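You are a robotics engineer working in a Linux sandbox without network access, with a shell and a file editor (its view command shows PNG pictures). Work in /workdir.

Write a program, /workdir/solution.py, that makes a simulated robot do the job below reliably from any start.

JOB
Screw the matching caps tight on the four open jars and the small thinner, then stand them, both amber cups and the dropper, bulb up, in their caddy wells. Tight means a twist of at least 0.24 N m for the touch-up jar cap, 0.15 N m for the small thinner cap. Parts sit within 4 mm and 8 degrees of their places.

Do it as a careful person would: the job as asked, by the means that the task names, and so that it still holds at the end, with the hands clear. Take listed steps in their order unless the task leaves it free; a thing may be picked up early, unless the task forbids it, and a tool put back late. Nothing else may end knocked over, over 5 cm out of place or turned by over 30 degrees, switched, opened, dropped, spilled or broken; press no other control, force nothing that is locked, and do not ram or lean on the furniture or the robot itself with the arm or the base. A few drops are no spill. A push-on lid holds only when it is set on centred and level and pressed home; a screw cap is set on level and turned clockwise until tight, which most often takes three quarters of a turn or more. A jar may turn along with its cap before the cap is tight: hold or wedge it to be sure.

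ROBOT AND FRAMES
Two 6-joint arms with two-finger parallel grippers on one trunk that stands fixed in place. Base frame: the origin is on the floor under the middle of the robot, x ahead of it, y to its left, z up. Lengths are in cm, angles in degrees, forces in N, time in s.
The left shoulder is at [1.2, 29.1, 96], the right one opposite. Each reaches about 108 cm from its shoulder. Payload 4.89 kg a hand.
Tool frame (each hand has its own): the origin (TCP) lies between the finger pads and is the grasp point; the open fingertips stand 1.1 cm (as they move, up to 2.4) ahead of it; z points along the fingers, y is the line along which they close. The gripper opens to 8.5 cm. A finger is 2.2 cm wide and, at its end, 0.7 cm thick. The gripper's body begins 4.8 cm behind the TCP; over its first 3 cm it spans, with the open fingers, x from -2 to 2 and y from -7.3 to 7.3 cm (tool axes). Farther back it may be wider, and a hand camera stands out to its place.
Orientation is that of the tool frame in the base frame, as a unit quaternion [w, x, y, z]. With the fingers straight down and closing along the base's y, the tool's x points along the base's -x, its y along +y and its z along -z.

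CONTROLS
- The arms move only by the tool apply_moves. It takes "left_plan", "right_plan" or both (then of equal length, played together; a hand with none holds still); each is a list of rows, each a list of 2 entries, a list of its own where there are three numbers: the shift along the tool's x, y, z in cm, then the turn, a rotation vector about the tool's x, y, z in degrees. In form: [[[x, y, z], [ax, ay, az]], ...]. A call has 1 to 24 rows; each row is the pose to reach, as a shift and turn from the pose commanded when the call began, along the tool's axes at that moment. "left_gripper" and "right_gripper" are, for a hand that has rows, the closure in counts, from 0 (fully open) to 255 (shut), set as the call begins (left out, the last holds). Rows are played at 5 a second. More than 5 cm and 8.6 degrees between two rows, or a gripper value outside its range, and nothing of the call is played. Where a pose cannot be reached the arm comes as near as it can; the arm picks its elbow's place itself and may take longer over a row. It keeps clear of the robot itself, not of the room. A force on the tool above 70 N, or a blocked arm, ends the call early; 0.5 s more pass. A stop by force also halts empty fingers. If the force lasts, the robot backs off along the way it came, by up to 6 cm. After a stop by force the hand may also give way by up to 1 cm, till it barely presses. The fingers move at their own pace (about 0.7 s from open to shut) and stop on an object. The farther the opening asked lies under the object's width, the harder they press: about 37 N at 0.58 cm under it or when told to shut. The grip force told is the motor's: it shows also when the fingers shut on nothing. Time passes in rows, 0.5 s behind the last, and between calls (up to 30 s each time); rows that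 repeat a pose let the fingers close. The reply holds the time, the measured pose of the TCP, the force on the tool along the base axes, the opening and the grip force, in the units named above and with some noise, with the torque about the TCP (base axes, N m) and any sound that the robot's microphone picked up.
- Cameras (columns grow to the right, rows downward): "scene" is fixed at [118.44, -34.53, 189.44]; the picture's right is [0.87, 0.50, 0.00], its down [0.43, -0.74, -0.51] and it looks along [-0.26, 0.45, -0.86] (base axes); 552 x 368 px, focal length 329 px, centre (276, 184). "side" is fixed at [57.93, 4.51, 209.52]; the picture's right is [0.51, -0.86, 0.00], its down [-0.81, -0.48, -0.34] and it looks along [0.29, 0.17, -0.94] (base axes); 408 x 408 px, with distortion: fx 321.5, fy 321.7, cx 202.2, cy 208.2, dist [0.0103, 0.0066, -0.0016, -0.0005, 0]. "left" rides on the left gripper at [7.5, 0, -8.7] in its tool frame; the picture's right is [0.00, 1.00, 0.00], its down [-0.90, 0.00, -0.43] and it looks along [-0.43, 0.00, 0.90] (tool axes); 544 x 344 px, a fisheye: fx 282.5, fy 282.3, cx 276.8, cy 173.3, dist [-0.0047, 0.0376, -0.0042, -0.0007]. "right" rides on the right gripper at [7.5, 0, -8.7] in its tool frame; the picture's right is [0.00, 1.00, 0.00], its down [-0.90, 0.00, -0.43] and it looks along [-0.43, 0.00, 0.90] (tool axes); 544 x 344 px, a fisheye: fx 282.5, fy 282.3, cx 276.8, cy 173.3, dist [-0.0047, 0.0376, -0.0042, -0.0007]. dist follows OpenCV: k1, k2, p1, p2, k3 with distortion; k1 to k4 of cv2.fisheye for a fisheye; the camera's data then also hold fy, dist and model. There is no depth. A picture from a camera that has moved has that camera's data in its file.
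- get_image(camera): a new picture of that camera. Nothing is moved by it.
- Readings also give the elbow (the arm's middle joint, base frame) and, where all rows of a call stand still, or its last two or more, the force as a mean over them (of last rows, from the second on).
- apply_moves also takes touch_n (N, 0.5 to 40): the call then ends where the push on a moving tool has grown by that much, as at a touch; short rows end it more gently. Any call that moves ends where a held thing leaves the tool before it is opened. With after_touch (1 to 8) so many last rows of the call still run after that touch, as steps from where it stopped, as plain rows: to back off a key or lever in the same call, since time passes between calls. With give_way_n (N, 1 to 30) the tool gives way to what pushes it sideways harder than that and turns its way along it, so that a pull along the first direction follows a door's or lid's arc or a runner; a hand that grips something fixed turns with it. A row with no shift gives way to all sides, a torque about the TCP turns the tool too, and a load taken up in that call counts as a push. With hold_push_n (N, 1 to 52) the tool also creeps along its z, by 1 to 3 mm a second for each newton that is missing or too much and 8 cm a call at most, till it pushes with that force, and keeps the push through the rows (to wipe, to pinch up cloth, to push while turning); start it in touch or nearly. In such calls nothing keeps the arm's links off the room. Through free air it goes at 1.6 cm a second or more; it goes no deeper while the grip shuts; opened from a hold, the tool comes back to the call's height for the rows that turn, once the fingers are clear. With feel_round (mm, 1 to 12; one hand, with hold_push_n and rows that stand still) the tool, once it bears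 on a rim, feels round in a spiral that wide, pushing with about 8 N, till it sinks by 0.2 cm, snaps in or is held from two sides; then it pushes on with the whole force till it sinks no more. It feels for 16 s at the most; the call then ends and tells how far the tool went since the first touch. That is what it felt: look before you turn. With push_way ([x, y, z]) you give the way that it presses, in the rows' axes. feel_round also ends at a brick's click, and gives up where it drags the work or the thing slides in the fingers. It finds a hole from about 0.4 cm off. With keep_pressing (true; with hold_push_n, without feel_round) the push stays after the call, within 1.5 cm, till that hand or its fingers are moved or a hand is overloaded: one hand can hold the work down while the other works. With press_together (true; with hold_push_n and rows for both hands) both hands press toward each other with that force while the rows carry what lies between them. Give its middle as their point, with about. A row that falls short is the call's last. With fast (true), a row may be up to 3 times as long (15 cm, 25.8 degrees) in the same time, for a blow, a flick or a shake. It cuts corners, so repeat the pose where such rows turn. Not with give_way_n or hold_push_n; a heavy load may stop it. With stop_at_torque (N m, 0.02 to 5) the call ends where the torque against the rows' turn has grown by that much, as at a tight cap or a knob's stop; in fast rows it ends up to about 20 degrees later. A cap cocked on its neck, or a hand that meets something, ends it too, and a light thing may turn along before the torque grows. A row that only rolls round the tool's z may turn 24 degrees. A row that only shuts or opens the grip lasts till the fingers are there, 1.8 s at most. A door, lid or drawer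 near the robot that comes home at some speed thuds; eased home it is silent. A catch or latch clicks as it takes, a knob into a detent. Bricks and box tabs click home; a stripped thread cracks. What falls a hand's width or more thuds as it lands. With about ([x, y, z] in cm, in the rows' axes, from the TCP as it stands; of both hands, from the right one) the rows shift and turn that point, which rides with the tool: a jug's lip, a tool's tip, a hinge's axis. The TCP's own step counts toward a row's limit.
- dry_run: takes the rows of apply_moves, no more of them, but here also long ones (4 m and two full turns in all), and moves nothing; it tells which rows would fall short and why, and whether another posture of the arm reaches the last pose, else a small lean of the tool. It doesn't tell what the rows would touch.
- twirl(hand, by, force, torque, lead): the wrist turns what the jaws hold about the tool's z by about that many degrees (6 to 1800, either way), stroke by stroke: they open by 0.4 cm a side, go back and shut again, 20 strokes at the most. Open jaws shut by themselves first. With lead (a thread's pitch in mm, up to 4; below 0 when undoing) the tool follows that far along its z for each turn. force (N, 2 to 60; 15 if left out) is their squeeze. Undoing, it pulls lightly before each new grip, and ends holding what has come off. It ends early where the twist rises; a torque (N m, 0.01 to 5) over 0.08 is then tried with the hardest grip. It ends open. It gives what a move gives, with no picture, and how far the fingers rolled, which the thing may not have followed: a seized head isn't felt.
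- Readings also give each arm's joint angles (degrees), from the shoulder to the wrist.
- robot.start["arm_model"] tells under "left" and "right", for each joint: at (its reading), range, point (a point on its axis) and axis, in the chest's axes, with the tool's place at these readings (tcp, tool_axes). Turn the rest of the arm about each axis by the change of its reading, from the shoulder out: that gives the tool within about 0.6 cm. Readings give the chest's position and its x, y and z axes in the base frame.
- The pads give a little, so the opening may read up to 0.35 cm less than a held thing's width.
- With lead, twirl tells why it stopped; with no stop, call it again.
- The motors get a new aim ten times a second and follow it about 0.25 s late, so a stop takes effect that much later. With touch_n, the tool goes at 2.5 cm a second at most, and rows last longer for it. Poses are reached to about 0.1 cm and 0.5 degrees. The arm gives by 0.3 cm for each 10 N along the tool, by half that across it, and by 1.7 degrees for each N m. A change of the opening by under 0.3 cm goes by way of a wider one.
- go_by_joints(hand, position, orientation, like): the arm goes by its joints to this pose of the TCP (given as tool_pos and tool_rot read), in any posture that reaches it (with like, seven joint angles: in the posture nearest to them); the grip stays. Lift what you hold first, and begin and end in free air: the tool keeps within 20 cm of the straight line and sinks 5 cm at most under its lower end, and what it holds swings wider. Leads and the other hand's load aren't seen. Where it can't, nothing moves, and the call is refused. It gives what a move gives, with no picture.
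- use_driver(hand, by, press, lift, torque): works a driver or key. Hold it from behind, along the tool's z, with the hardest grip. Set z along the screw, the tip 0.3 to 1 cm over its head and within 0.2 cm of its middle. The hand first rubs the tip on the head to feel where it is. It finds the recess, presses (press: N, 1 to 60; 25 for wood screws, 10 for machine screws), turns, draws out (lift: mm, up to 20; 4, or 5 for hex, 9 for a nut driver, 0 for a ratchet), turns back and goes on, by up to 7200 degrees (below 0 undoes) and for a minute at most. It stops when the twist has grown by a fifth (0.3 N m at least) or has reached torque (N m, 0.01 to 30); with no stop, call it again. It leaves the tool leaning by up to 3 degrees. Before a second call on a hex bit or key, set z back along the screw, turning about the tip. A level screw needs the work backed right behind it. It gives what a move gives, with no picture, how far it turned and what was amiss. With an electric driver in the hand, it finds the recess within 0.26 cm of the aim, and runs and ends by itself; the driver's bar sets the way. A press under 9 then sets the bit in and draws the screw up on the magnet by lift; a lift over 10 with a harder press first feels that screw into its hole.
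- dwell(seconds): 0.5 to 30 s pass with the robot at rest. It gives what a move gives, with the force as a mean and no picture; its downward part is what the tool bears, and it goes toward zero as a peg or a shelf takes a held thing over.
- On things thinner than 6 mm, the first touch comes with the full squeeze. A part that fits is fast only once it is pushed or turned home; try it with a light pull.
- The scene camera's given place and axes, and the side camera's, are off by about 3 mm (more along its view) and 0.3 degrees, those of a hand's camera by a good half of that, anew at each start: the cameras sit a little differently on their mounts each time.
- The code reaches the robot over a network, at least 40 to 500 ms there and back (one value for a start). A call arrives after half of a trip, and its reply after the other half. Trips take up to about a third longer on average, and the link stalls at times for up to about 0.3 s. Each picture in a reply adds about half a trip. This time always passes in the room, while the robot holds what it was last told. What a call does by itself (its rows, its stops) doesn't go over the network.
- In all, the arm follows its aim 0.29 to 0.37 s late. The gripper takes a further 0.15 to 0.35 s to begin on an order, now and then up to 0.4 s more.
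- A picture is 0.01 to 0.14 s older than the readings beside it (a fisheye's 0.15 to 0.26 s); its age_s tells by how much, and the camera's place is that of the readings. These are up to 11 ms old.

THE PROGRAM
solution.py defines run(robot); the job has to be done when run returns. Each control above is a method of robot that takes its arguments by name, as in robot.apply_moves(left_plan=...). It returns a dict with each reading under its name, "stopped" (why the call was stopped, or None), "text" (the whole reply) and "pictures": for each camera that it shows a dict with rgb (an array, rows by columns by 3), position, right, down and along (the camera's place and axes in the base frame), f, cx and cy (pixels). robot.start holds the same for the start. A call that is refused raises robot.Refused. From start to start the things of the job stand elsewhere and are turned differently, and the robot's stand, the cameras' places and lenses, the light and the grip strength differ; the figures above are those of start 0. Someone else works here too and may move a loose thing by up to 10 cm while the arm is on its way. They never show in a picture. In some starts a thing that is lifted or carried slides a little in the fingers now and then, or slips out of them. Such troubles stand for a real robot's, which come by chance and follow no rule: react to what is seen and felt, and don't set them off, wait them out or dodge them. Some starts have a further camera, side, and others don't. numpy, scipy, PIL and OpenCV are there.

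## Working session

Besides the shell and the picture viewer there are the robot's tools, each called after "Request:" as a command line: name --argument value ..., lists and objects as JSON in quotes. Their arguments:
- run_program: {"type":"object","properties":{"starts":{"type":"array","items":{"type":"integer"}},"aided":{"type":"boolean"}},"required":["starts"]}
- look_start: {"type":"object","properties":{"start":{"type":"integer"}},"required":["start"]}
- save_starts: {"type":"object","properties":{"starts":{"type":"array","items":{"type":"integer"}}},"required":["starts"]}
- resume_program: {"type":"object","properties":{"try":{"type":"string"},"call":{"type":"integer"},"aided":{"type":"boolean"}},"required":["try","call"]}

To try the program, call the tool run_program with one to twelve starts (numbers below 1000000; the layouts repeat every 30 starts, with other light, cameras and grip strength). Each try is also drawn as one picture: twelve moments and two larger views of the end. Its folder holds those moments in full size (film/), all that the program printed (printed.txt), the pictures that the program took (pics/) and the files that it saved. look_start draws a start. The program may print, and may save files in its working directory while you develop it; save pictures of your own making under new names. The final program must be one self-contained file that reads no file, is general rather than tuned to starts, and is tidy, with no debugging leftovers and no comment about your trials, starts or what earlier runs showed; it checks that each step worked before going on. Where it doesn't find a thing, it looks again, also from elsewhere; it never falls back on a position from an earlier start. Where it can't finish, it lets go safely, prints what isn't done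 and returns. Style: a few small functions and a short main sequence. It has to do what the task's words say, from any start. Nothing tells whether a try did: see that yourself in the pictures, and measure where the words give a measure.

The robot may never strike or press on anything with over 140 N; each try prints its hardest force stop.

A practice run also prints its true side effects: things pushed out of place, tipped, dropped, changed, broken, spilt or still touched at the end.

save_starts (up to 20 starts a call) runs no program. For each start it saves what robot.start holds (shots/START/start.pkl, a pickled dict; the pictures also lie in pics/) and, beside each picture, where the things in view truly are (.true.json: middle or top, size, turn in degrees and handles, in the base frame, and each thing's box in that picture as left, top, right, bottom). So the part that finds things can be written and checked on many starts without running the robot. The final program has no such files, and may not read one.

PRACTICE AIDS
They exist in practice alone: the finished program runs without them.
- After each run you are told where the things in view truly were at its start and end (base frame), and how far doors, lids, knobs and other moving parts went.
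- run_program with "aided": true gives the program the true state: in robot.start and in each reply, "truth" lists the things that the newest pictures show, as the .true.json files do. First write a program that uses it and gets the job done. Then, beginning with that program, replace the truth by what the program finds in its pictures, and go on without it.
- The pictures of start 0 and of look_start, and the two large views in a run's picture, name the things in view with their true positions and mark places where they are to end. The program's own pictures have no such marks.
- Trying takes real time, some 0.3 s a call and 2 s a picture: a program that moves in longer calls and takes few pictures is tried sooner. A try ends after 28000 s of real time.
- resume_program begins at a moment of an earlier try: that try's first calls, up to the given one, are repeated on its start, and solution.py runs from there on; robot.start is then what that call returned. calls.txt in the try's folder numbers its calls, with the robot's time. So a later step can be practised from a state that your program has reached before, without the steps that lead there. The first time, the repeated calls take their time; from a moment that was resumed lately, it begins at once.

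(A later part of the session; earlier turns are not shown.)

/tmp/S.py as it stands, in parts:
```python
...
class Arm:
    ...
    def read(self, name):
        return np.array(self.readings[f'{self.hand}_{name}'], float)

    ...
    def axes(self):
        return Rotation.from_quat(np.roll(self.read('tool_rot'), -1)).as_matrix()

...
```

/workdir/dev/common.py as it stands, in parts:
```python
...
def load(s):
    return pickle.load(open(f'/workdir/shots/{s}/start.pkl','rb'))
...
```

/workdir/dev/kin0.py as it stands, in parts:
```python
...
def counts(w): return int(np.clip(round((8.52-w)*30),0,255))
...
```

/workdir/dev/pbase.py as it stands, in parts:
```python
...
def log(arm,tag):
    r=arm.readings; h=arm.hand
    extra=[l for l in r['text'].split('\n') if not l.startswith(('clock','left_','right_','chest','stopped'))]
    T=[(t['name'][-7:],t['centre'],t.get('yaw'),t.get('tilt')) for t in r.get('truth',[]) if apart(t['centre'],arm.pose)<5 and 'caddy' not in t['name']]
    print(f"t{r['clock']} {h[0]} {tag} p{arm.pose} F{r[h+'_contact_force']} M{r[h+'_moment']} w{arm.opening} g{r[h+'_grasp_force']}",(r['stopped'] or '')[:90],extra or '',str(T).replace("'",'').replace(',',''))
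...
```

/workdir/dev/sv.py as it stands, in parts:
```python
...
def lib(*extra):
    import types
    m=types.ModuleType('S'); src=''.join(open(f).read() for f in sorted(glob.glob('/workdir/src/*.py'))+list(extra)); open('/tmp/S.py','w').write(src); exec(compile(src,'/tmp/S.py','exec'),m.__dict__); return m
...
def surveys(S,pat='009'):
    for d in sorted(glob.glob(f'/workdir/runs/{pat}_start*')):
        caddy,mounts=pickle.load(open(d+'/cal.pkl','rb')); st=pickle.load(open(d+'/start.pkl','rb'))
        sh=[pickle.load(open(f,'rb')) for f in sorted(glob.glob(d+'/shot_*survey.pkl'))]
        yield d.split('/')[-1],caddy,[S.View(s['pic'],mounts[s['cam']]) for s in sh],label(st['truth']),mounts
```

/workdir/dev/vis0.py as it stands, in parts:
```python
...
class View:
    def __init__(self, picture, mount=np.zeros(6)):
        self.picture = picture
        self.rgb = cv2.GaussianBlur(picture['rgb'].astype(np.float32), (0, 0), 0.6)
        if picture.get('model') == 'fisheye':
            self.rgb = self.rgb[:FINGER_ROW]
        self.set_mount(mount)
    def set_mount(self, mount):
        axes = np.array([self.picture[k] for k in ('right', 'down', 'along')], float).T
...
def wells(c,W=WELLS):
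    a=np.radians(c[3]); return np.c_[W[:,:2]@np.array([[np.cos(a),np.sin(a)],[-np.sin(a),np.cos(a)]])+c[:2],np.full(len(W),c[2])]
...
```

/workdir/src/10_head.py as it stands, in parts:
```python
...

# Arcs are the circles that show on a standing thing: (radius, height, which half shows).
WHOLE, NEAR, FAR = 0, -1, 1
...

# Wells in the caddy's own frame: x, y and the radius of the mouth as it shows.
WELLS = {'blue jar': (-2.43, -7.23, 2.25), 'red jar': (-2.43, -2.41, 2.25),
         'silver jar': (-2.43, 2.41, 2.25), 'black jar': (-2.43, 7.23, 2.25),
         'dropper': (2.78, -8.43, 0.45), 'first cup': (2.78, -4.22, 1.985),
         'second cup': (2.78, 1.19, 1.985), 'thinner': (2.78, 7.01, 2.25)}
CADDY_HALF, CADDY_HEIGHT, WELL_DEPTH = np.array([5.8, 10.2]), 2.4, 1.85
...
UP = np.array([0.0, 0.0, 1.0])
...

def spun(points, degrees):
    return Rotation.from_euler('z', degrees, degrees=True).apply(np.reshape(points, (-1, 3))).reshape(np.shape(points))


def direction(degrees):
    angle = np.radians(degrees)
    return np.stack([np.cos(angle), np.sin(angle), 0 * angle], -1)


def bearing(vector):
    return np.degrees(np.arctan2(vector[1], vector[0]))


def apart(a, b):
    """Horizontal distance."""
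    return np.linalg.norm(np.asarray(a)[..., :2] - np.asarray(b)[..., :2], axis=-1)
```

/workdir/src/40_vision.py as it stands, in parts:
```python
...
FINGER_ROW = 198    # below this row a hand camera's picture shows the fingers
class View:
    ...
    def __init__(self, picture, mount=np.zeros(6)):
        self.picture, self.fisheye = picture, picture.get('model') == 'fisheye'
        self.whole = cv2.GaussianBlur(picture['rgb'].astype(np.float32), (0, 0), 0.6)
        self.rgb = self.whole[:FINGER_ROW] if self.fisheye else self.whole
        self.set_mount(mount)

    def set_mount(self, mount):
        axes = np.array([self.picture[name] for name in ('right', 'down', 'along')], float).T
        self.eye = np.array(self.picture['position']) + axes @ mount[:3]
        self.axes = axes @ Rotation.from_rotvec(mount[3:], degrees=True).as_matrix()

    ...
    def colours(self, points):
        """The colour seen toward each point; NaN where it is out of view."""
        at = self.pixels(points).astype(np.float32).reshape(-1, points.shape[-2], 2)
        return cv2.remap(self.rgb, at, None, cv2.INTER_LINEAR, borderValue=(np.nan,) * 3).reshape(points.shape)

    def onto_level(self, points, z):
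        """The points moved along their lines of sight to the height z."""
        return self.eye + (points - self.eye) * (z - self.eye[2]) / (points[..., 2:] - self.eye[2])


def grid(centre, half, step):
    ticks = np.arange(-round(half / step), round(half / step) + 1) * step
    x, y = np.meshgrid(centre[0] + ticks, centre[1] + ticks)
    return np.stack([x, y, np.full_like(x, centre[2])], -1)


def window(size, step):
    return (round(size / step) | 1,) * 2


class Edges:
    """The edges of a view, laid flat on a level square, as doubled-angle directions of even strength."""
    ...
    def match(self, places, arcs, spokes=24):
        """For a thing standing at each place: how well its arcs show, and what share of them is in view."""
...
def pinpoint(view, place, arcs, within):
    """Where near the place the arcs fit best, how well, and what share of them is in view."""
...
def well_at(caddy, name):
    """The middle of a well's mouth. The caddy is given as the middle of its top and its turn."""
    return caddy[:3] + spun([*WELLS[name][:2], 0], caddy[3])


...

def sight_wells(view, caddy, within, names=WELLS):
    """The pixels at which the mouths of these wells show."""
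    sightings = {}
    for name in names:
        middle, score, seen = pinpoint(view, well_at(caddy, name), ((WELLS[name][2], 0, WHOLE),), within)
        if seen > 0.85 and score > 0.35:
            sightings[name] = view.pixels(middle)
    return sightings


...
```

View /workdir/pics/over.png

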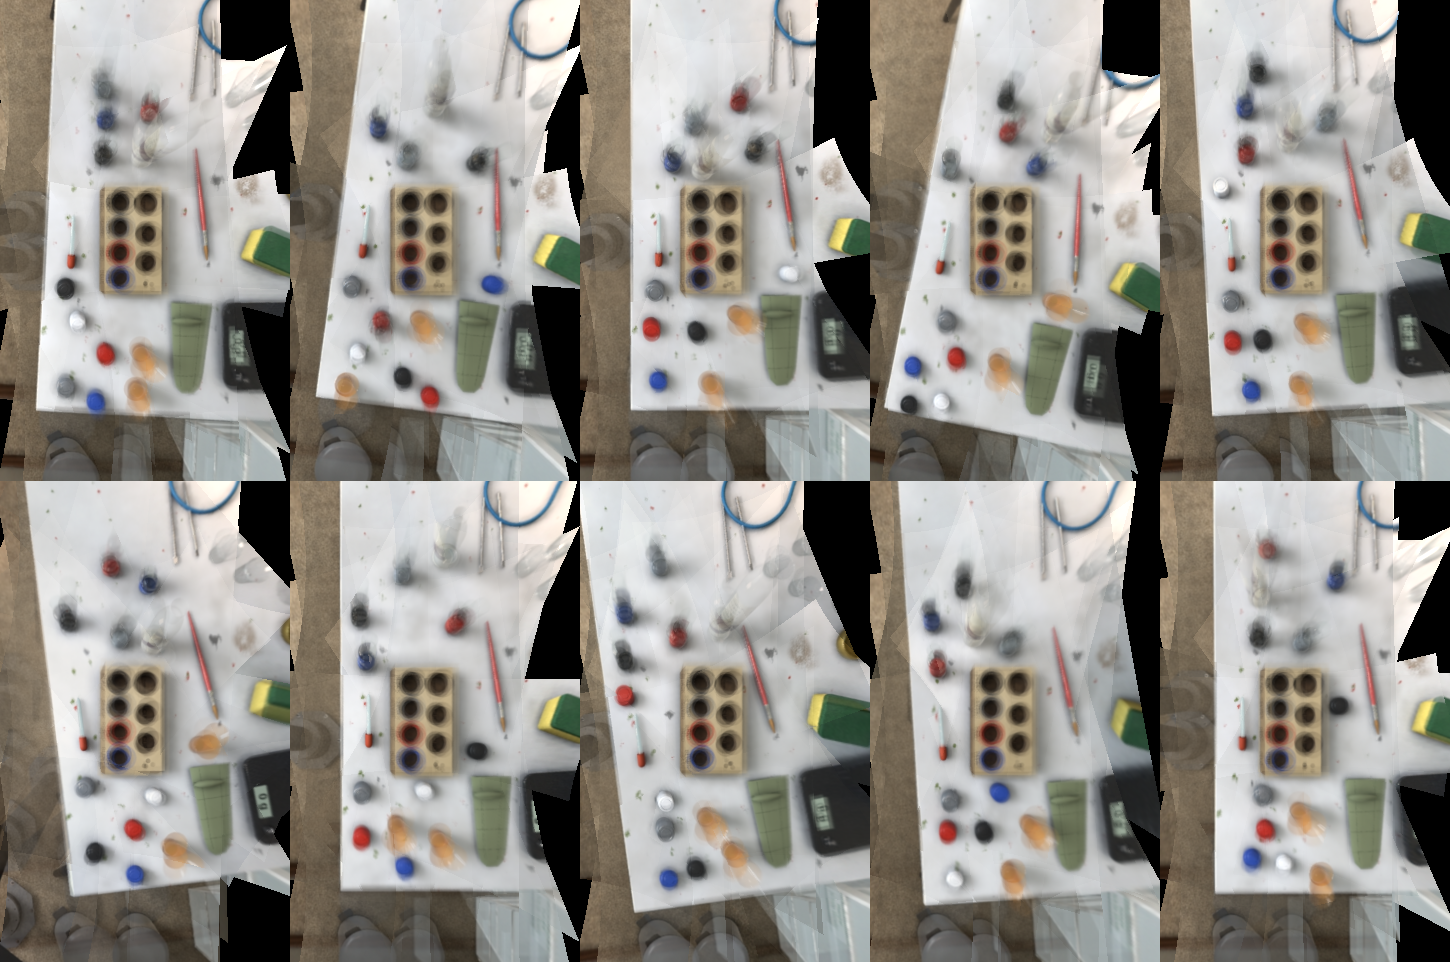

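```bash
cd /workdir && mkdir -p dev/old && cp -r src dev/old/src1 && python3 - <<'E'
s=open('src/10_head.py').read()
a=s.index("# Arcs are the circles"); b=s.index("# Wells in the caddy")
s=s[:a]+'''# Arcs are the circles that show on a standing thing: (radius, height, which half shows). A thing's tint
# is its colour as a share of the table's, taken at tint_height; usual_score is how well its arcs tend to show.
WHOLE, NEAR, FAR = 0, -1, 1
Shape = namedtuple('Shape', 'radius height top_width tint_height usual_score arcs')
JAR = Shape(1.7, 4.9, 2.7, 2.0, 0.27, ((1.68, 3.0, WHOLE), (1.66, 0.7, NEAR), (1.38, 4.9, FAR)))
JAR_CAP = Shape(1.7, 1.7, 3.35, 1.7, 0.34, ((1.63, 1.7, WHOLE), (1.65, 0.1, NEAR)))
CAPPED_JAR = Shape(1.7, 5.2, 3.35, 5.2, 0.28, ((1.63, 5.2, WHOLE), (1.66, 0.7, NEAR)))
BOTTLE = Shape(2.1, 9.6, 2.3, 5.0, 0.22, ((1.17, 9.65, WHOLE), (2.16, 0.5, NEAR), (2.16, 3.7, NEAR)))
BOTTLE_CAP = Shape(1.5, 1.6, 3.0, 1.6, 0.3, ((1.48, 1.65, WHOLE), (1.48, 0.1, NEAR)))
CAPPED_BOTTLE = Shape(2.1, 9.9, 3.0, 9.9, 0.22, ((1.48, 9.9, WHOLE), (2.16, 0.5, NEAR), (2.16, 3.7, NEAR)))
CUP = Shape(2.2, 3.8, 4.3, 1.5, 0.38, ((2.19, 3.85, WHOLE), (1.56, 0.1, NEAR)))
LYING_DROPPER = Shape(0.7, 1.4, 1.3, 0.7, 1.0, ())
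DROPPER = Shape(0.7, 10.7, 1.3, 10.0, 0.4, ((0.68, 9.9, WHOLE),))
BULB_TO_TIP, DROPPER_SLOPE = 9.2, 2.3

# For each paint, the tints of its open jar and of its cap.
PAINTS = {'black': ((0.23, 0.23, 0.21), (0.2, 0.2, 0.2)), 'silver': ((0.5, 0.53, 0.53), (0.52, 0.53, 0.55)),
          'red': ((0.5, 0.23, 0.21), (0.82, 0.22, 0.18)), 'blue': ((0.24, 0.27, 0.35), (0.23, 0.36, 0.75))}
MILKY, WHITE, AMBER, RUBBER = (0.85, 0.86, 0.84), (1.07, 1.08, 1.1), (0.8, 0.58, 0.35), (0.8, 0.3, 0.22)

# What a cap makes of a vessel, the twist to give it (N m, well over the least that counts as tight),
# and how high over its foot the other hand holds it meanwhile.
Closure = namedtuple('Closure', 'shape twist hold_height')
CLOSURES = {JAR: Closure(CAPPED_JAR, 0.37, 1.6), BOTTLE: Closure(CAPPED_BOTTLE, 0.24, 4.5)}
THREAD_PITCH = 0.29

'''+s[b:]
s=s.replace('''def spun(''','''class Thing:
    """A thing of the job and what is known of it."""

    def __init__(self, name, shape, tint, cap=None):
        self.name, self.shape, self.tint = name, shape, tint
        self.cap, self.closure = cap, CLOSURES.get(shape)   # the cap is None once it is on
        self.place = None       # the middle of its foot; of the lying dropper, the spot under its bulb
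        self.pointing = 0.0     # the bearing of the lying dropper's tip
        self.tight = self.stowed = False
        self.setbacks = 0


def things_of_the_job():
    """In the order in which they go into the caddy: low ones first, so that the tall ones are in nobody's way."""
    cups = [Thing(name, CUP, AMBER) for name in ('first cup', 'second cup')]
    jars = [Thing(f'{paint} jar', JAR, jar, Thing(f'{paint} cap', JAR_CAP, cap)) for paint, (jar, cap) in PAINTS.items()]
    thinner = Thing('thinner', BOTTLE, MILKY, Thing('thinner cap', BOTTLE_CAP, WHITE))
    return cups + jars + [thinner, Thing('dropper', LYING_DROPPER, RUBBER)]


def spun(''',1)
open('src/10_head.py','w').write(s)

s=open('src/40_vision.py').read()
s=s.replace('''        self.whole = cv2.GaussianBlur(picture['rgb'].astype(np.float32), (0, 0), 0.6)
        self.rgb = self.whole[:FINGER_ROW] if self.fisheye else self.whole
''','''        self.rgb = cv2.GaussianBlur(picture['rgb'].astype(np.float32), (0, 0), 0.6)
        self.rgb = self.rgb[:FINGER_ROW] if self.fisheye else self.rgb
        pixels = self.rgb[::3, ::3].reshape(-1, 3)
        self.table_colour = pixels[np.argsort(pixels.min(1))[len(pixels) * 3 // 4:-len(pixels) // 20]].mean(0)
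''')
s=s.replace('''    def onto_level(''','''    def tints(self, points):
        return self.colours(points) / self.table_colour

    def nearness(self, points):
        """How much this view of each point counts."""
        return (25 / np.linalg.norm(points - self.eye, axis=-1)) ** 3

    def onto_level(''')
a=s.index("def sight_wells")
s=s[:a]+'''def sight_wells(view, caddy, names, within):
    """Where the mouths of these wells show, at the height of the caddy's top."""
    sightings = {}
    for name in names:
        middle, score, seen = pinpoint(view, well_at(caddy, name), ((WELLS[name][2], 0, WHOLE),), within)
        if seen > 0.85 and score > 0.35:
            sightings[name] = middle
    return sightings


def calibrate(views, rough, mounts, names):
    """Fits the caddy's pose and the hand cameras' mounts to views, {hand: views}, of the named wells.

    Also returns how many sightings agree with the fit."""
    start = np.concatenate([rough] + [mounts[hand] for hand in views])
    leeway = np.r_[1.0, 1.0, 0.5, 5.0, np.full(len(start) - 4, 0.27)]

    def misfits(unknowns, sightings):
        for seen_by_hand, mount in zip(views.values(), unknowns[4:].reshape(-1, 6)):
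            for view in seen_by_hand:
                view.set_mount(mount)
        off = [(view.pixels(well_at(unknowns[:4], name)) - pixel) / 0.4 for view, name, pixel in sightings]
        return np.concatenate([(unknowns - start) / leeway] + off)

    unknowns = start
    for within in (1.2, 0.4):
        sightings = [(view, name, view.pixels(middle)) for view in sum(views.values(), [])
                     for name, middle in sight_wells(view, unknowns[:4], names, within).items()]
        unknowns = least_squares(misfits, unknowns, loss='cauchy', args=(sightings,)).x
    agreeing = (np.abs(misfits(unknowns, sightings)[len(start):].reshape(-1, 2)).max(1, initial=0) < 4).sum()
    return unknowns[:4], dict(zip(views, unknowns[4:].reshape(-1, 6))), agreeing


def over_caddy(points, caddy, margin=0.0):
    return (np.abs(spun(points - caddy[:3], -caddy[3])[..., :2]) < CADDY_HALF + margin).all(-1)


# ---------------------------------------------------------------- finding the things

def overhead(views, points):
    """The tint at each point, blended over the views."""
    tints = np.array([view.tints(points) for view in views])
    weights = np.array([view.nearness(points) for view in views])[..., None] * np.isfinite(tints)
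    return (np.nan_to_num(tints) * weights).sum(0) / (weights.sum(0) + 1e-9)


def tint_misfit(views, thing, place):
    """How unlike the thing's tint is the one seen at this place: about 1 for the next most like paint."""
    rim = direction(np.arange(0, 360, 15)) * min(1.1, 0.6 * thing.shape.radius)
    disc = place + thing.shape.tint_height * UP + np.vstack([0.35 * rim, 0.7 * rim, rim])
    tints = [view.tints(disc) for view in sorted(views, key=lambda view: -view.nearness(place))]
    tints = [tint for tint in tints if np.isfinite(tint).all()][:3]
    if not tints:
        return 9.0
    off = np.log((np.median(np.vstack(tints), 0) + 0.05) / np.add(thing.tint, 0.05))
    return (off.mean() / 0.6) ** 2 + ((off - off.mean()) ** 2).sum() / 0.3 ** 2


def likeness(views, places, shapes):
    """For each shape, how well it shows at each place in all the views; about 1 where such a thing stands."""
    centre, half = places.mean((0, 1)), np.ptp(places[..., 0]) / 2
    sums = dict.fromkeys(shapes, 0)
    for view in views:
        edges, nearness = Edges(view, centre + 3 * UP, half + 8, 0.14, 0.13), view.nearness(places)
        for shape in shapes:
            score, seen = edges.match(places, shape.arcs, 16)
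            sums[shape] = sums[shape] + np.array([score, seen]) * nearness * seen ** 2
    return {shape: score / (seen + 0.15) / shape.usual_score for shape, (score, seen) in sums.items()}


def sight_standing(views, things, places, allowed):
    """Where each of the things stands, for those that show."""
    scores = likeness(views, places, {thing.shape for thing in things})
    best = np.max(list(scores.values()), 0) * allowed
    sites = places[(best > 0.55) & (best == cv2.dilate(best, np.ones(window(5.0, places[0, 1, 0] - places[0, 0, 0]))))]
    fits, spots = np.zeros((len(things), len(sites))), np.zeros((len(things), len(sites), 3))
    for column, site in enumerate(sites):
        near = apart(places, site) < 1.5
        for row, thing in enumerate(things):
            score = scores[thing.shape][near]
            spots[row, column] = places[near][score.argmax()]
            fits[row, column] = max(0, score.max() - 0.5 * tint_misfit(views, thing, spots[row, column]))
    pairs = zip(*linear_sum_assignment(fits, maximize=True))
    return {things[row]: spots[row, column] for row, column in pairs if fits[row, column] > 0.5}


def confirm(view, thing, place, within=2.0):
    """The thing's exact place, if it shows near this one."""
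    place, score, _ = pinpoint(view, place, thing.shape.arcs, within)
    return place if score > 0.55 * thing.shape.usual_score and tint_misfit([view], thing, place) < 1.2 else None


def tube_likeness(views, bulb, bearings):
    """How clearly a pale streak runs from the bulb toward each of the bearings."""
    along, across = direction(bearings)[:, None], direction(bearings + 90)[:, None]
    streak = bulb + 0.45 * UP + along * np.arange(2, 8, 0.2)[:, None]
    left, middle, right = (overhead(views, streak + side * across) @ [-1, 1.5, 0.5] for side in (-0.75, 0, 0.75))
    return np.median(middle - np.maximum(left, right), 1)


def sight_dropper(views, centre, half, caddy):
    """The spot under the lying dropper's bulb and the bearing of its tip, if it shows."""
    places = grid(centre + 0.7 * UP, half, 0.12)
    red, green, blue = np.moveaxis(overhead(views, places), -1, 0)
    count, patches, stats, _ = cv2.connectedComponentsWithStats((red > 0.85 * (green + blue) + 0.05).astype(np.uint8))
    best = 0.02, None
    for patch in np.flatnonzero(np.abs(stats[:, cv2.CC_STAT_AREA] * 0.12 ** 2 - 3.8) < 2):
        points = places[patches == patch]
        bulb, (spread, axes) = points.mean(0) - 0.7 * UP, np.linalg.eigh(np.cov(points[:, :2].T))
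        if 1.8 < spread[1] / spread[0] < 9 and not over_caddy(bulb, caddy):
            bearings = bearing(axes[:, 1]) + np.r_[-15:16, 165:196]
            streaks = tube_likeness(views, bulb, bearings)
            if streaks.max() > best[0]:
                best = streaks.max(), (bulb, bearings[streaks.argmax()])
    return best[1]


def sight_clutter(views, places):
    """The places that no view shows as bare table. Mere flecks of paint don't count."""
    tints = np.nan_to_num([view.tints(places) for view in views])
    bare = ((tints.min(-1) > 0.55) & (np.ptp(tints, axis=-1) < 0.12)).any(0)
    _, patches, stats, _ = cv2.connectedComponentsWithStats((~bare).astype(np.uint8))
    area = stats[patches, cv2.CC_STAT_AREA] * (places[0, 1, 0] - places[0, 0, 0]) ** 2
    return ~bare & (area > 2.5)


'''
open('src/40_vision.py','w').write(s)
E
cat > dev/det5.py <<'E'
import sys; sys.path.insert(0,'dev')
from sv import *
S=lib(); ims=[]
for name,caddy,views,T,_ in surveys(S):
    things=S.things_of_the_job(); th=things[:-1]+[t.cap for t in things if t.cap]
    c=np.r_[caddy[:2],caddy[2]-2.4]; places=S.grid(c,48,.2); t0=time.time()
    found=S.sight_standing(views,th,places,~S.over_caddy(places,caddy,1)); t1=time.time()
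    err=lambda t,p:min(S.apart(p,T[n]['centre']) for n in ((t.name,) if 'cup' not in t.name else ('first cup','second cup')))
    e={t.name:err(t,p) for t,p in found.items()}
    mis=max((S.tint_misfit(views,t,p),t.name) for t,p in found.items())
    d=S.sight_dropper(views,c,48,caddy); t=T['dropper']; u=t['yaw']+96.3; b=np.array(t['centre'])-3.9*S.direction(u)
    conf=[]
    for t,p in found.items():
        v=max([v for v in views if np.isfinite(v.colours(p+np.array([[3,0,0],[-3,0,0],[0,3,0],[0,-3,0],[0,0,t.shape.height+1]]))).all()],key=lambda v:v.nearness(p)); q=S.confirm(v,t,p); conf.append((9 if q is None else round(err(t,q),2),t.name))
    print(name,len(found),f'{max(e.values()):.2f} tint {mis[0]:.2f} {mis[1]}','drop',d and (S.spun(d[0]-b,-u)[:2],round((d[1]-u+180)%360-180),S.tube_likeness(views,d[0],np.array([d[1],d[1]+180]))),max(conf),f'{t1-t0:.0f}s {time.time()-t1:.0f}s',flush=True)
    P=S.grid(c,48,.4); cl=S.sight_clutter(views,P); im=np.clip(S.overhead(views,P)*220,0,255).astype(np.uint8); im[cl]=im[cl]//2+np.uint8([127,0,127]); ims.append(im[::-1])
cv2.imwrite('pics/clut.png',np.vstack([np.hstack(ims[:6]),np.hstack(ims[6:12])])[...,::-1])
E
python3 dev/det5.py
```

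```text
009_start10 12 0.20 tint 0.15 red jar drop (array([-0.08,  0.1 ]), 1, array([ 0.03, -0.16])) (np.float64(0.34), 'blue jar') 11s 1s
009_start11 12 0.32 tint 0.16 thinner drop (array([-0.28,  0.1 ]), 1, array([ 0.06, -0.04])) (np.float64(0.52), 'blue jar') 11s 1s
009_start12 12 0.15 tint 0.06 black jar drop (array([-0.1 ,  0.03]), 1, array([ 0.06, -0.04])) (np.float64(0.26), 'black jar') 11s 1s
009_start14 12 0.30 tint 0.09 red jar drop (array([-0.1 ,  0.17]), 0, array([ 0.05, -0.01])) (np.float64(0.26), 'blue jar') 11s 1s
009_start15 12 0.20 tint 0.11 red jar drop None (np.float64(0.33), 'red jar') 11s 1s
009_start16 12 0.30 tint 0.09 red jar drop None (np.float64(0.24), 'silver jar') 11s 1s
009_start17 12 0.23 tint 0.11 red jar drop (array([-0.09,  0.13]), 0, array([ 0.04, -0.01])) (np.float64(0.27), 'red cap') 12s 1s
009_start2 12 0.30 tint 0.19 red cap drop (array([-0.1 ,  0.18]), 1, array([ 0.03, -0.01])) (np.float64(0.35), 'silver cap') 11s 1s
009_start4 12 0.30 tint 0.27 red jar drop (array([-0.1 ,  0.12]), 0, array([ 0.05, -0.02])) (np.float64(0.22), 'thinner') 11s 1s
009_start5 12 0.18 tint 0.10 red jar drop (array([-0.01,  0.15]), 0, array([ 0.04, -0.01])) (np.float64(0.23), 'silver cap') 11s 1s
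009_start7 12 0.27 tint 0.15 blue jar drop (array([-0.23,  0.08]), 0, array([ 0.11, -0.01])) (np.float64(0.36), 'silver jar') 11s 1s
009_start8 12 0.21 tint 0.11 thinner cap drop (array([-0.04,  0.12]), 1, array([ 0.06, -0.02])) (np.float64(0.46), 'silver jar') 12s 2s
```

View /workdir/pics/clut.png

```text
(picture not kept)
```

```bash
cd /workdir && cat > dev/det6.py <<'E'
import sys; sys.path.insert(0,'dev')
from sv import *
S=lib()
def tube(views,bulb,bearings,w,mode):
    along,across=S.direction(bearings)[:,None],S.direction(bearings+90)[:,None]
    streak=bulb+.45*S.UP+along*np.arange(2,8,.2)[:,None]
    l,m,r=(S.overhead(views,streak+s*across)@w for s in(-.75,0,.75))
    return np.median(m-(np.maximum(l,r) if mode else (l+r)/2),1)
for name,caddy,views,T,mounts in surveys(S):
    t=T['dropper']; u=t['yaw']+96.3; b=np.r_[t['centre'][:2],caddy[2]-2.4]-3.9*S.direction(u)
    sh=pickle.load(open(sorted(glob.glob(f'runs/{name}/shot_*look.pkl'))[-1],'rb'))
    near=max(views,key=lambda v:v.nearness(b)*np.isfinite(v.colours(b+np.array([-2,8])[:,None]*S.direction(u))).all())
    line=''
    for vs in (views,[near]):
        for w,mode in (([-1,1.5,.5],0),([-2,1.5,.5],1),([-2,2,.3],0),([-2,2,.3],1)):
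            s=tube(vs,b,u+np.arange(0,360,1.),w,mode); line+=f' {max(s[:6].max(),s[-6:].max()):.3f}/{s[165:196].max():.3f}'
        places=S.grid(b+.7*S.UP,4,.12); r,g,bl=np.moveaxis(S.overhead(vs,places),-1,0); m=(r>.85*(g+bl)+.05)&(S.apart(places,b)<2.5); ev=np.linalg.eigvalsh(np.cov(places[m][:,:2].T))
        line+=f' area {m.sum()*.0144:.1f} el {ev[1]/ev[0]:.1f} |'
    print(name[9:],line)
E
python3 dev/det6.py
```

```text
10  0.117/0.042 0.131/-0.001 0.153/0.011 0.114/-0.014 area 3.1 el 3.3 | 0.040/0.010 0.125/-0.000 0.129/0.007 0.079/-0.006 area 3.3 el 2.9 |
11  0.152/0.006 0.130/-0.002 0.155/0.003 0.125/-0.004 area 2.8 el 4.1 | 0.091/0.002 0.134/0.000 0.137/0.002 0.101/0.000 area 3.1 el 2.7 |
12  0.173/0.010 0.140/-0.003 0.169/0.002 0.130/-0.009 area 3.1 el 3.5 | 0.111/0.008 0.145/-0.001 0.152/0.007 0.113/-0.007 area 3.0 el 3.4 |
14  0.131/0.001 0.127/-0.001 0.154/0.002 0.118/-0.001 area 2.9 el 3.4 | 0.041/0.000 0.130/0.000 0.130/0.000 0.086/0.000 area 3.1 el 3.3 |
15  0.121/0.016 0.125/-0.000 0.150/0.005 0.115/-0.004 area 3.0 el 3.4 | 0.066/0.001 0.119/0.000 0.128/0.001 0.088/-0.000 area 3.0 el 3.3 |
16  0.084/0.047 0.141/0.000 0.140/0.031 0.101/-0.001 area 3.0 el 3.8 | 0.062/0.000 0.160/0.000 0.161/0.000 0.134/0.000 area 3.3 el 4.9 |
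17  0.155/0.011 0.141/0.002 0.177/0.003 0.128/-0.000 area 3.1 el 3.4 | 0.046/0.005 0.142/0.000 0.141/0.004 0.093/0.000 area 3.0 el 3.3 |
2  0.121/0.001 0.121/0.000 0.143/0.001 0.109/-0.002 area 2.8 el 3.7 | 0.060/0.006 0.123/0.003 0.129/0.005 0.089/-0.000 area 3.4 el 2.7 |
4  0.140/0.006 0.117/-0.001 0.153/0.002 0.118/-0.002 area 2.9 el 3.5 | 0.189/0.003 0.139/-0.000 0.185/0.004 0.150/-0.000 area 2.7 el 3.9 |
5  0.166/0.016 0.122/0.001 0.165/0.005 0.119/-0.000 area 2.9 el 3.3 | 0.043/0.010 0.122/0.000 0.133/0.007 0.081/0.000 area 2.8 el 3.8 |
7  0.199/0.012 0.139/0.000 0.172/0.004 0.143/0.002 area 3.0 el 4.3 | 0.218/0.013 0.140/0.001 0.170/0.007 0.149/-0.000 area 2.9 el 4.6 |
8  0.195/0.006 0.140/0.001 0.182/0.002 0.136/-0.004 area 3.1 el 3.6 | 0.116/0.001 0.136/0.002 0.151/0.004 0.103/0.002 area 3.1 el 3.4 |
```

```bash
cd /workdir && ls -la . src dev && cat src/10_head.py src/20_kin.py
```

```text
.:
total 60
drwxr-xr-x  8 agent agent  4096 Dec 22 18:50 .
drwxr-xr-x 22 root  root   4096 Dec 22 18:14 ..
drwxr-xr-x  3 agent agent  4096 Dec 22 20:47 dev
drwxr-xr-x  2 agent agent  4096 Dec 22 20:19 pics
drwxr-xr-x 37 agent agent  4096 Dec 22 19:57 runs
drwxr-xr-x 46 agent agent  4096 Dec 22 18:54 shots
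-rw-r--r--  1 agent agent 27426 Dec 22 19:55 solution.py
drwxr-xr-x  2 agent agent  4096 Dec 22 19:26 src
drwxr-xr-x  3 agent agent  4096 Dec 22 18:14 start0

dev:
total 195200
drwxr-xr-x 3 agent agent      4096 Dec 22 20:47 .
drwxr-xr-x 8 agent agent      4096 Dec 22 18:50 ..
-rw-r--r-- 1 agent agent      1070 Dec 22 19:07 acc.py
-rw-r--r-- 1 agent agent      3452 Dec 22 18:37 base0.py
-rw-r--r-- 1 agent agent      3933 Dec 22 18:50 cal0.py
-rw-r--r-- 1 agent agent      1235 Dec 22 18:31 common.py
-rw-r--r-- 1 agent agent  77575890 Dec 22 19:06 data.pkl
-rw-r--r-- 1 agent agent       904 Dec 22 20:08 det0.py
-rw-r--r-- 1 agent agent       963 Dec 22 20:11 det1.py
-rw-r--r-- 1 agent agent      1120 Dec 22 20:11 det2.py
-rw-r--r-- 1 agent agent      1873 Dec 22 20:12 det3.py
-rw-r--r-- 1 agent agent      1411 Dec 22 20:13 det4.py
-rw-r--r-- 1 agent agent      1532 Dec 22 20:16 det5.py
-rw-r--r-- 1 agent agent      1238 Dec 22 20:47 det6.py
-rw-r--r-- 1 agent agent      4873 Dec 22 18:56 kin0.py
-rwxr-xr-x 1 agent agent       180 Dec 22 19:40 lg.sh
-rw-r--r-- 1 agent agent 122164164 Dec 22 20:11 maps.pkl
-rw-r--r-- 1 agent agent      1518 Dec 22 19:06 mkdata.py
-rw-r--r-- 1 agent agent       591 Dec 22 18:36 mont.py
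drwxr-xr-x 3 agent agent      4096 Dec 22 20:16 old
-rw-r--r-- 1 agent agent      1110 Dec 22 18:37 p1.py
-rw-r--r-- 1 agent agent      2204 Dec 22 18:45 p2.py
-rw-r--r-- 1 agent agent      5266 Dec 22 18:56 p3.py
-rw-r--r-- 1 agent agent      9112 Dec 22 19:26 p4.py
-rw-r--r-- 1 agent agent      3348 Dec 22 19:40 p5.py
-rw-r--r-- 1 agent agent      3684 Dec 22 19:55 p6.py
-rw-r--r-- 1 agent agent      2640 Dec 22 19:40 pbase.py
-rw-r--r-- 1 agent agent      2118 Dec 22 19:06 prof.py
-rw-r--r-- 1 agent agent       417 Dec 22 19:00 short.py
-rw-r--r-- 1 agent agent      1247 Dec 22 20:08 sv.py
-rw-r--r-- 1 agent agent      6749 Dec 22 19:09 vis0.py

src:
total 48
drwxr-xr-x 2 agent agent  4096 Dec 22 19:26 .
drwxr-xr-x 8 agent agent  4096 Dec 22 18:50 ..
-rw-r--r-- 1 agent agent  4612 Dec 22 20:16 10_head.py
-rw-r--r-- 1 agent agent  5276 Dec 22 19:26 20_kin.py
-rw-r--r-- 1 agent agent  4707 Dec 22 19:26 30_arm.py
-rw-r--r-- 1 agent agent 14111 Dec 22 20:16 40_vision.py
"""Caps four touch-up jars and a thinner bottle, then stands them, two cups and a dropper in a caddy.

Units are cm, degrees and N, in the base frame. A pose is (x, y, z, heading, tilt) of a TCP: at tilt 0
the fingers point straight down, and a positive tilt swings them toward the heading.
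"""
from collections import namedtuple

import cv2
import numpy as np
from scipy.optimize import least_squares, linear_sum_assignment
from scipy.spatial import Delaunay, cKDTree
from scipy.spatial.transform import Rotation

# ---------------------------------------------------------------- the things of the job

# Arcs are the circles that show on a standing thing: (radius, height, which half shows). A thing's tint
# is its colour as a share of the table's, taken at tint_height; usual_score is how well its arcs tend to show.
WHOLE, NEAR, FAR = 0, -1, 1
Shape = namedtuple('Shape', 'radius height top_width tint_height usual_score arcs')
JAR = Shape(1.7, 4.9, 2.7, 2.0, 0.27, ((1.68, 3.0, WHOLE), (1.66, 0.7, NEAR), (1.38, 4.9, FAR)))
JAR_CAP = Shape(1.7, 1.7, 3.35, 1.7, 0.34, ((1.63, 1.7, WHOLE), (1.65, 0.1, NEAR)))
CAPPED_JAR = Shape(1.7, 5.2, 3.35, 5.2, 0.28, ((1.63, 5.2, WHOLE), (1.66, 0.7, NEAR)))
BOTTLE = Shape(2.1, 9.6, 2.3, 5.0, 0.22, ((1.17, 9.65, WHOLE), (2.16, 0.5, NEAR), (2.16, 3.7, NEAR)))
BOTTLE_CAP = Shape(1.5, 1.6, 3.0, 1.6, 0.3, ((1.48, 1.65, WHOLE), (1.48, 0.1, NEAR)))
CAPPED_BOTTLE = Shape(2.1, 9.9, 3.0, 9.9, 0.22, ((1.48, 9.9, WHOLE), (2.16, 0.5, NEAR), (2.16, 3.7, NEAR)))
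CUP = Shape(2.2, 3.8, 4.3, 1.5, 0.38, ((2.19, 3.85, WHOLE), (1.56, 0.1, NEAR)))
LYING_DROPPER = Shape(0.7, 1.4, 1.3, 0.7, 1.0, ())
DROPPER = Shape(0.7, 10.7, 1.3, 10.0, 0.4, ((0.68, 9.9, WHOLE),))
BULB_TO_TIP, DROPPER_SLOPE = 9.2, 2.3

# For each paint, the tints of its open jar and of its cap.
PAINTS = {'black': ((0.23, 0.23, 0.21), (0.2, 0.2, 0.2)), 'silver': ((0.5, 0.53, 0.53), (0.52, 0.53, 0.55)),
          'red': ((0.5, 0.23, 0.21), (0.82, 0.22, 0.18)), 'blue': ((0.24, 0.27, 0.35), (0.23, 0.36, 0.75))}
MILKY, WHITE, AMBER, RUBBER = (0.85, 0.86, 0.84), (1.07, 1.08, 1.1), (0.8, 0.58, 0.35), (0.8, 0.3, 0.22)

# What a cap makes of a vessel, the twist to give it (N m, well over the least that counts as tight),
# and how high over its foot the other hand holds it meanwhile.
Closure = namedtuple('Closure', 'shape twist hold_height')
CLOSURES = {JAR: Closure(CAPPED_JAR, 0.37, 1.6), BOTTLE: Closure(CAPPED_BOTTLE, 0.24, 4.5)}
THREAD_PITCH = 0.29

# Wells in the caddy's own frame: x, y and the radius of the mouth as it shows.
WELLS = {'blue jar': (-2.43, -7.23, 2.25), 'red jar': (-2.43, -2.41, 2.25),
         'silver jar': (-2.43, 2.41, 2.25), 'black jar': (-2.43, 7.23, 2.25),
         'dropper': (2.78, -8.43, 0.45), 'first cup': (2.78, -4.22, 1.985),
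         'second cup': (2.78, 1.19, 1.985), 'thinner': (2.78, 7.01, 2.25)}
CADDY_HALF, CADDY_HEIGHT, WELL_DEPTH = np.array([5.8, 10.2]), 2.4, 1.85
WORK_AREA = np.array([78.0, 5.0, 74.0 + CADDY_HEIGHT])
UP = np.array([0.0, 0.0, 1.0])


class Setback(Exception):
    """A step did not work; it may be tried again after a fresh look."""


class Thing:
    """A thing of the job and what is known of it."""

    def __init__(self, name, shape, tint, cap=None):
        self.name, self.shape, self.tint = name, shape, tint
        self.cap, self.closure = cap, CLOSURES.get(shape)   # the cap is None once it is on
        self.place = None       # the middle of its foot; of the lying dropper, the spot under its bulb
        self.pointing = 0.0     # the bearing of the lying dropper's tip
        self.tight = self.stowed = False
        self.setbacks = 0


def things_of_the_job():
    """In the order in which they go into the caddy: low ones first, so that the tall ones are in nobody's way."""
    cups = [Thing(name, CUP, AMBER) for name in ('first cup', 'second cup')]
    jars = [Thing(f'{paint} jar', JAR, jar, Thing(f'{paint} cap', JAR_CAP, cap)) for paint, (jar, cap) in PAINTS.items()]
    thinner = Thing('thinner', BOTTLE, MILKY, Thing('thinner cap', BOTTLE_CAP, WHITE))
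    return cups + jars + [thinner, Thing('dropper', LYING_DROPPER, RUBBER)]


def spun(points, degrees):
    return Rotation.from_euler('z', degrees, degrees=True).apply(np.reshape(points, (-1, 3))).reshape(np.shape(points))


def direction(degrees):
    angle = np.radians(degrees)
    return np.stack([np.cos(angle), np.sin(angle), 0 * angle], -1)


def bearing(vector):
    return np.degrees(np.arctan2(vector[1], vector[0]))


def apart(a, b):
    """Horizontal distance."""
    return np.linalg.norm(np.asarray(a)[..., :2] - np.asarray(b)[..., :2], axis=-1)


# ---------------------------------------------------------------- geometry of the arms and hands

MIRROR = {'left': -1.0, 'right': 1.0}
ARM_BASE = np.array([6.0, -42.0, 96.0])
UPPER_ARM, FOREARM, WRIST_ASIDE, WRIST_LINK, TOOL_LENGTH = 42.5, 39.2, 13.4, 10.0, 24.2
LONGEST_SPAN, ROLL_LIMIT = 81.0, 168.0
HAND_CAMERA = np.array([7.5, 0.0, -8.7])
GRIP_DEPTH = 1.2


def tool_axes(pose):
    heading, tilt = np.radians(pose[..., 3]), np.radians(pose[..., 4])
    ch, sh, ct, st = np.cos(heading), np.sin(heading), np.cos(tilt), np.sin(tilt)
    columns = ((-ch * ct, -sh * ct, -st), (-sh, ch, 0 * ch), (ch * st, sh * st, -ct))
    return np.stack([np.stack(column, -1) for column in columns], -1)


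def shifted(pose, shift):
    return pose + np.r_[shift, 0, 0]


def posture(hand, pose):
    """Span from shoulder to wrist, and the angles of the base, elbow and three wrist joints."""
    pose = pose * [1, MIRROR[hand], 1, MIRROR[hand], 1]
    wrist = pose[..., :3] - TOOL_LENGTH * tool_axes(pose)[..., 2] - ARM_BASE
    out = np.maximum(np.hypot(wrist[..., 0], wrist[..., 1]), WRIST_ASIDE + 0.1)
    base = np.arctan2(wrist[..., 1], wrist[..., 0]) - np.arcsin(WRIST_ASIDE / out)
    heading, tilt = np.radians(pose[..., 3]) - base, np.radians(pose[..., 4])
    aside = np.arcsin(np.sin(heading) * np.sin(tilt))
    pitch = np.arctan2(np.cos(heading) * np.sin(tilt), np.cos(tilt))
    roll = np.arctan2(np.sin(heading) * np.cos(tilt), np.cos(heading))
    roll = roll + 2 * np.pi * np.round((heading - roll) / (2 * np.pi))
    ahead = np.sqrt(out ** 2 - WRIST_ASIDE ** 2) - WRIST_LINK * np.cos(pitch)
    high = wrist[..., 2] - WRIST_LINK * np.sin(pitch)
    span = np.hypot(ahead, high)
    elbow = np.arccos(np.clip((span ** 2 - UPPER_ARM ** 2 - FOREARM ** 2) / (2 * UPPER_ARM * FOREARM), -1, 1))
    lift = np.arctan2(ahead, high) - np.arctan2(FOREARM * np.sin(elbow), UPPER_ARM + FOREARM * np.cos(elbow))
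    return (span, *np.degrees([base, elbow, lift + elbow + pitch, aside, roll]))


def reachable(hand, pose):
    span, _, elbow, bend, aside, roll = posture(hand, pose)
    return ((span <= LONGEST_SPAN) & (elbow < 145) & (bend > -20) & (bend < 255)
            & (np.abs(aside) < 70) & (np.abs(roll) <= ROLL_LIMIT + 1))


def neutral_heading(hand, point):
    """The heading at which the wrist's roll is in the middle of its range, fingers straight down."""
    return MIRROR[hand] * posture(hand, np.r_[point[:3], 0, 0])[1]


def drawn_in(hand, pose):
    """The pose, moved toward the arm's base by as much as it is too far out."""
    inward = direction(bearing(ARM_BASE * [1, MIRROR[hand], 1] - pose[:3]))
    for _ in range(3):
        pose = shifted(pose, inward * max(0.0, posture(hand, pose)[0] - LONGEST_SPAN + 0.05))
    return pose


def way_between(start, goal, step, turn):
    """Poses after start up to goal. The wrist moves in a straight line, which keeps them within reach."""
    ends = np.array([start, goal])
    wrists = ends[:, :2] - TOOL_LENGTH * tool_axes(ends)[:, :2, 2]
    change = goal - start
    swing = np.radians(abs(change[3])) * TOOL_LENGTH * np.abs(np.sin(np.radians(ends[:, 4]))).max()
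    length = max(np.linalg.norm(change[:3]), apart(*wrists) + swing)
    count = max(1, int(np.ceil(max(length / step, np.hypot(*change[3:]) / turn))))
    share = np.arange(1, count + 1)[:, None] / count
    poses = start + share * change
    poses[:, :2] = wrists[0] + share * (wrists[1] - wrists[0]) + TOOL_LENGTH * tool_axes(poses)[:, :2, 2]
    return poses


def fingertip(opening):
    """How far the fingertips stand ahead of the TCP."""
    return 2.45 - 5.7 + np.sqrt(5.7 ** 2 - (opening / 2 - 0.55) ** 2)


def top_in_hand(width, tilt):
    """Where, in the tool frame, the middle of a standing thing's top lies when it is gripped at this tilt."""
    sin, cos, tip = np.sin(np.radians(tilt)), np.cos(np.radians(tilt)), fingertip(width)
    pad, up = np.array([0.5 * sin / cos, 0, tip - 0.6]), np.array([-sin, 0, -cos])
    lowest_corner = np.array([1.1 * np.sign(tilt), 0, tip])
    return pad + up * (GRIP_DEPTH - (pad - lowest_corner) @ up)


def pose_for(point, in_hand, heading, tilt):
    """The pose that brings a point of the tool frame to a point of the base frame."""
    pose = np.r_[point, heading, tilt]
    return shifted(pose, -tool_axes(pose) @ in_hand)


def hand_boxes(opening):
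    """The hand as boxes in the tool frame: (least x, most x, half width in y, least z, most z)."""
    tip, half = fingertip(opening), opening / 2
    return np.array([(-1.1, 1.1, half + 0.7, tip - 0.7, tip), (-1.1, 1.1, half + 1.3, tip - 3.8, tip - 0.7),
                     (-1.6, 1.6, half + 3.2, tip - 6.0, tip - 3.8), (-2.0, 2.0, 7.1, -9.0, tip - 6.0),
                     (-5.2, 3.8, 3.8, -24.0, -6.0), (3.0, 10.0, 3.0, -11.8, -8.1)])


def clearance(pose, opening, points):
    """The least distance from the hand to any of the points."""
    points = points[apart(points, pose) < 22]
    x, y, z = ((points - pose[:3]) @ tool_axes(pose)).T[:, :, None]
    x0, x1, half, z0, z1 = hand_boxes(opening).T
    gaps = np.stack([np.maximum(x0 - x, x - x1), np.abs(y) - half, np.maximum(z0 - z, z - z1)])
    distance = np.linalg.norm(np.maximum(gaps, 0), axis=0) + np.minimum(gaps.max(0), 0)
    return distance.min(initial=10.0)
```

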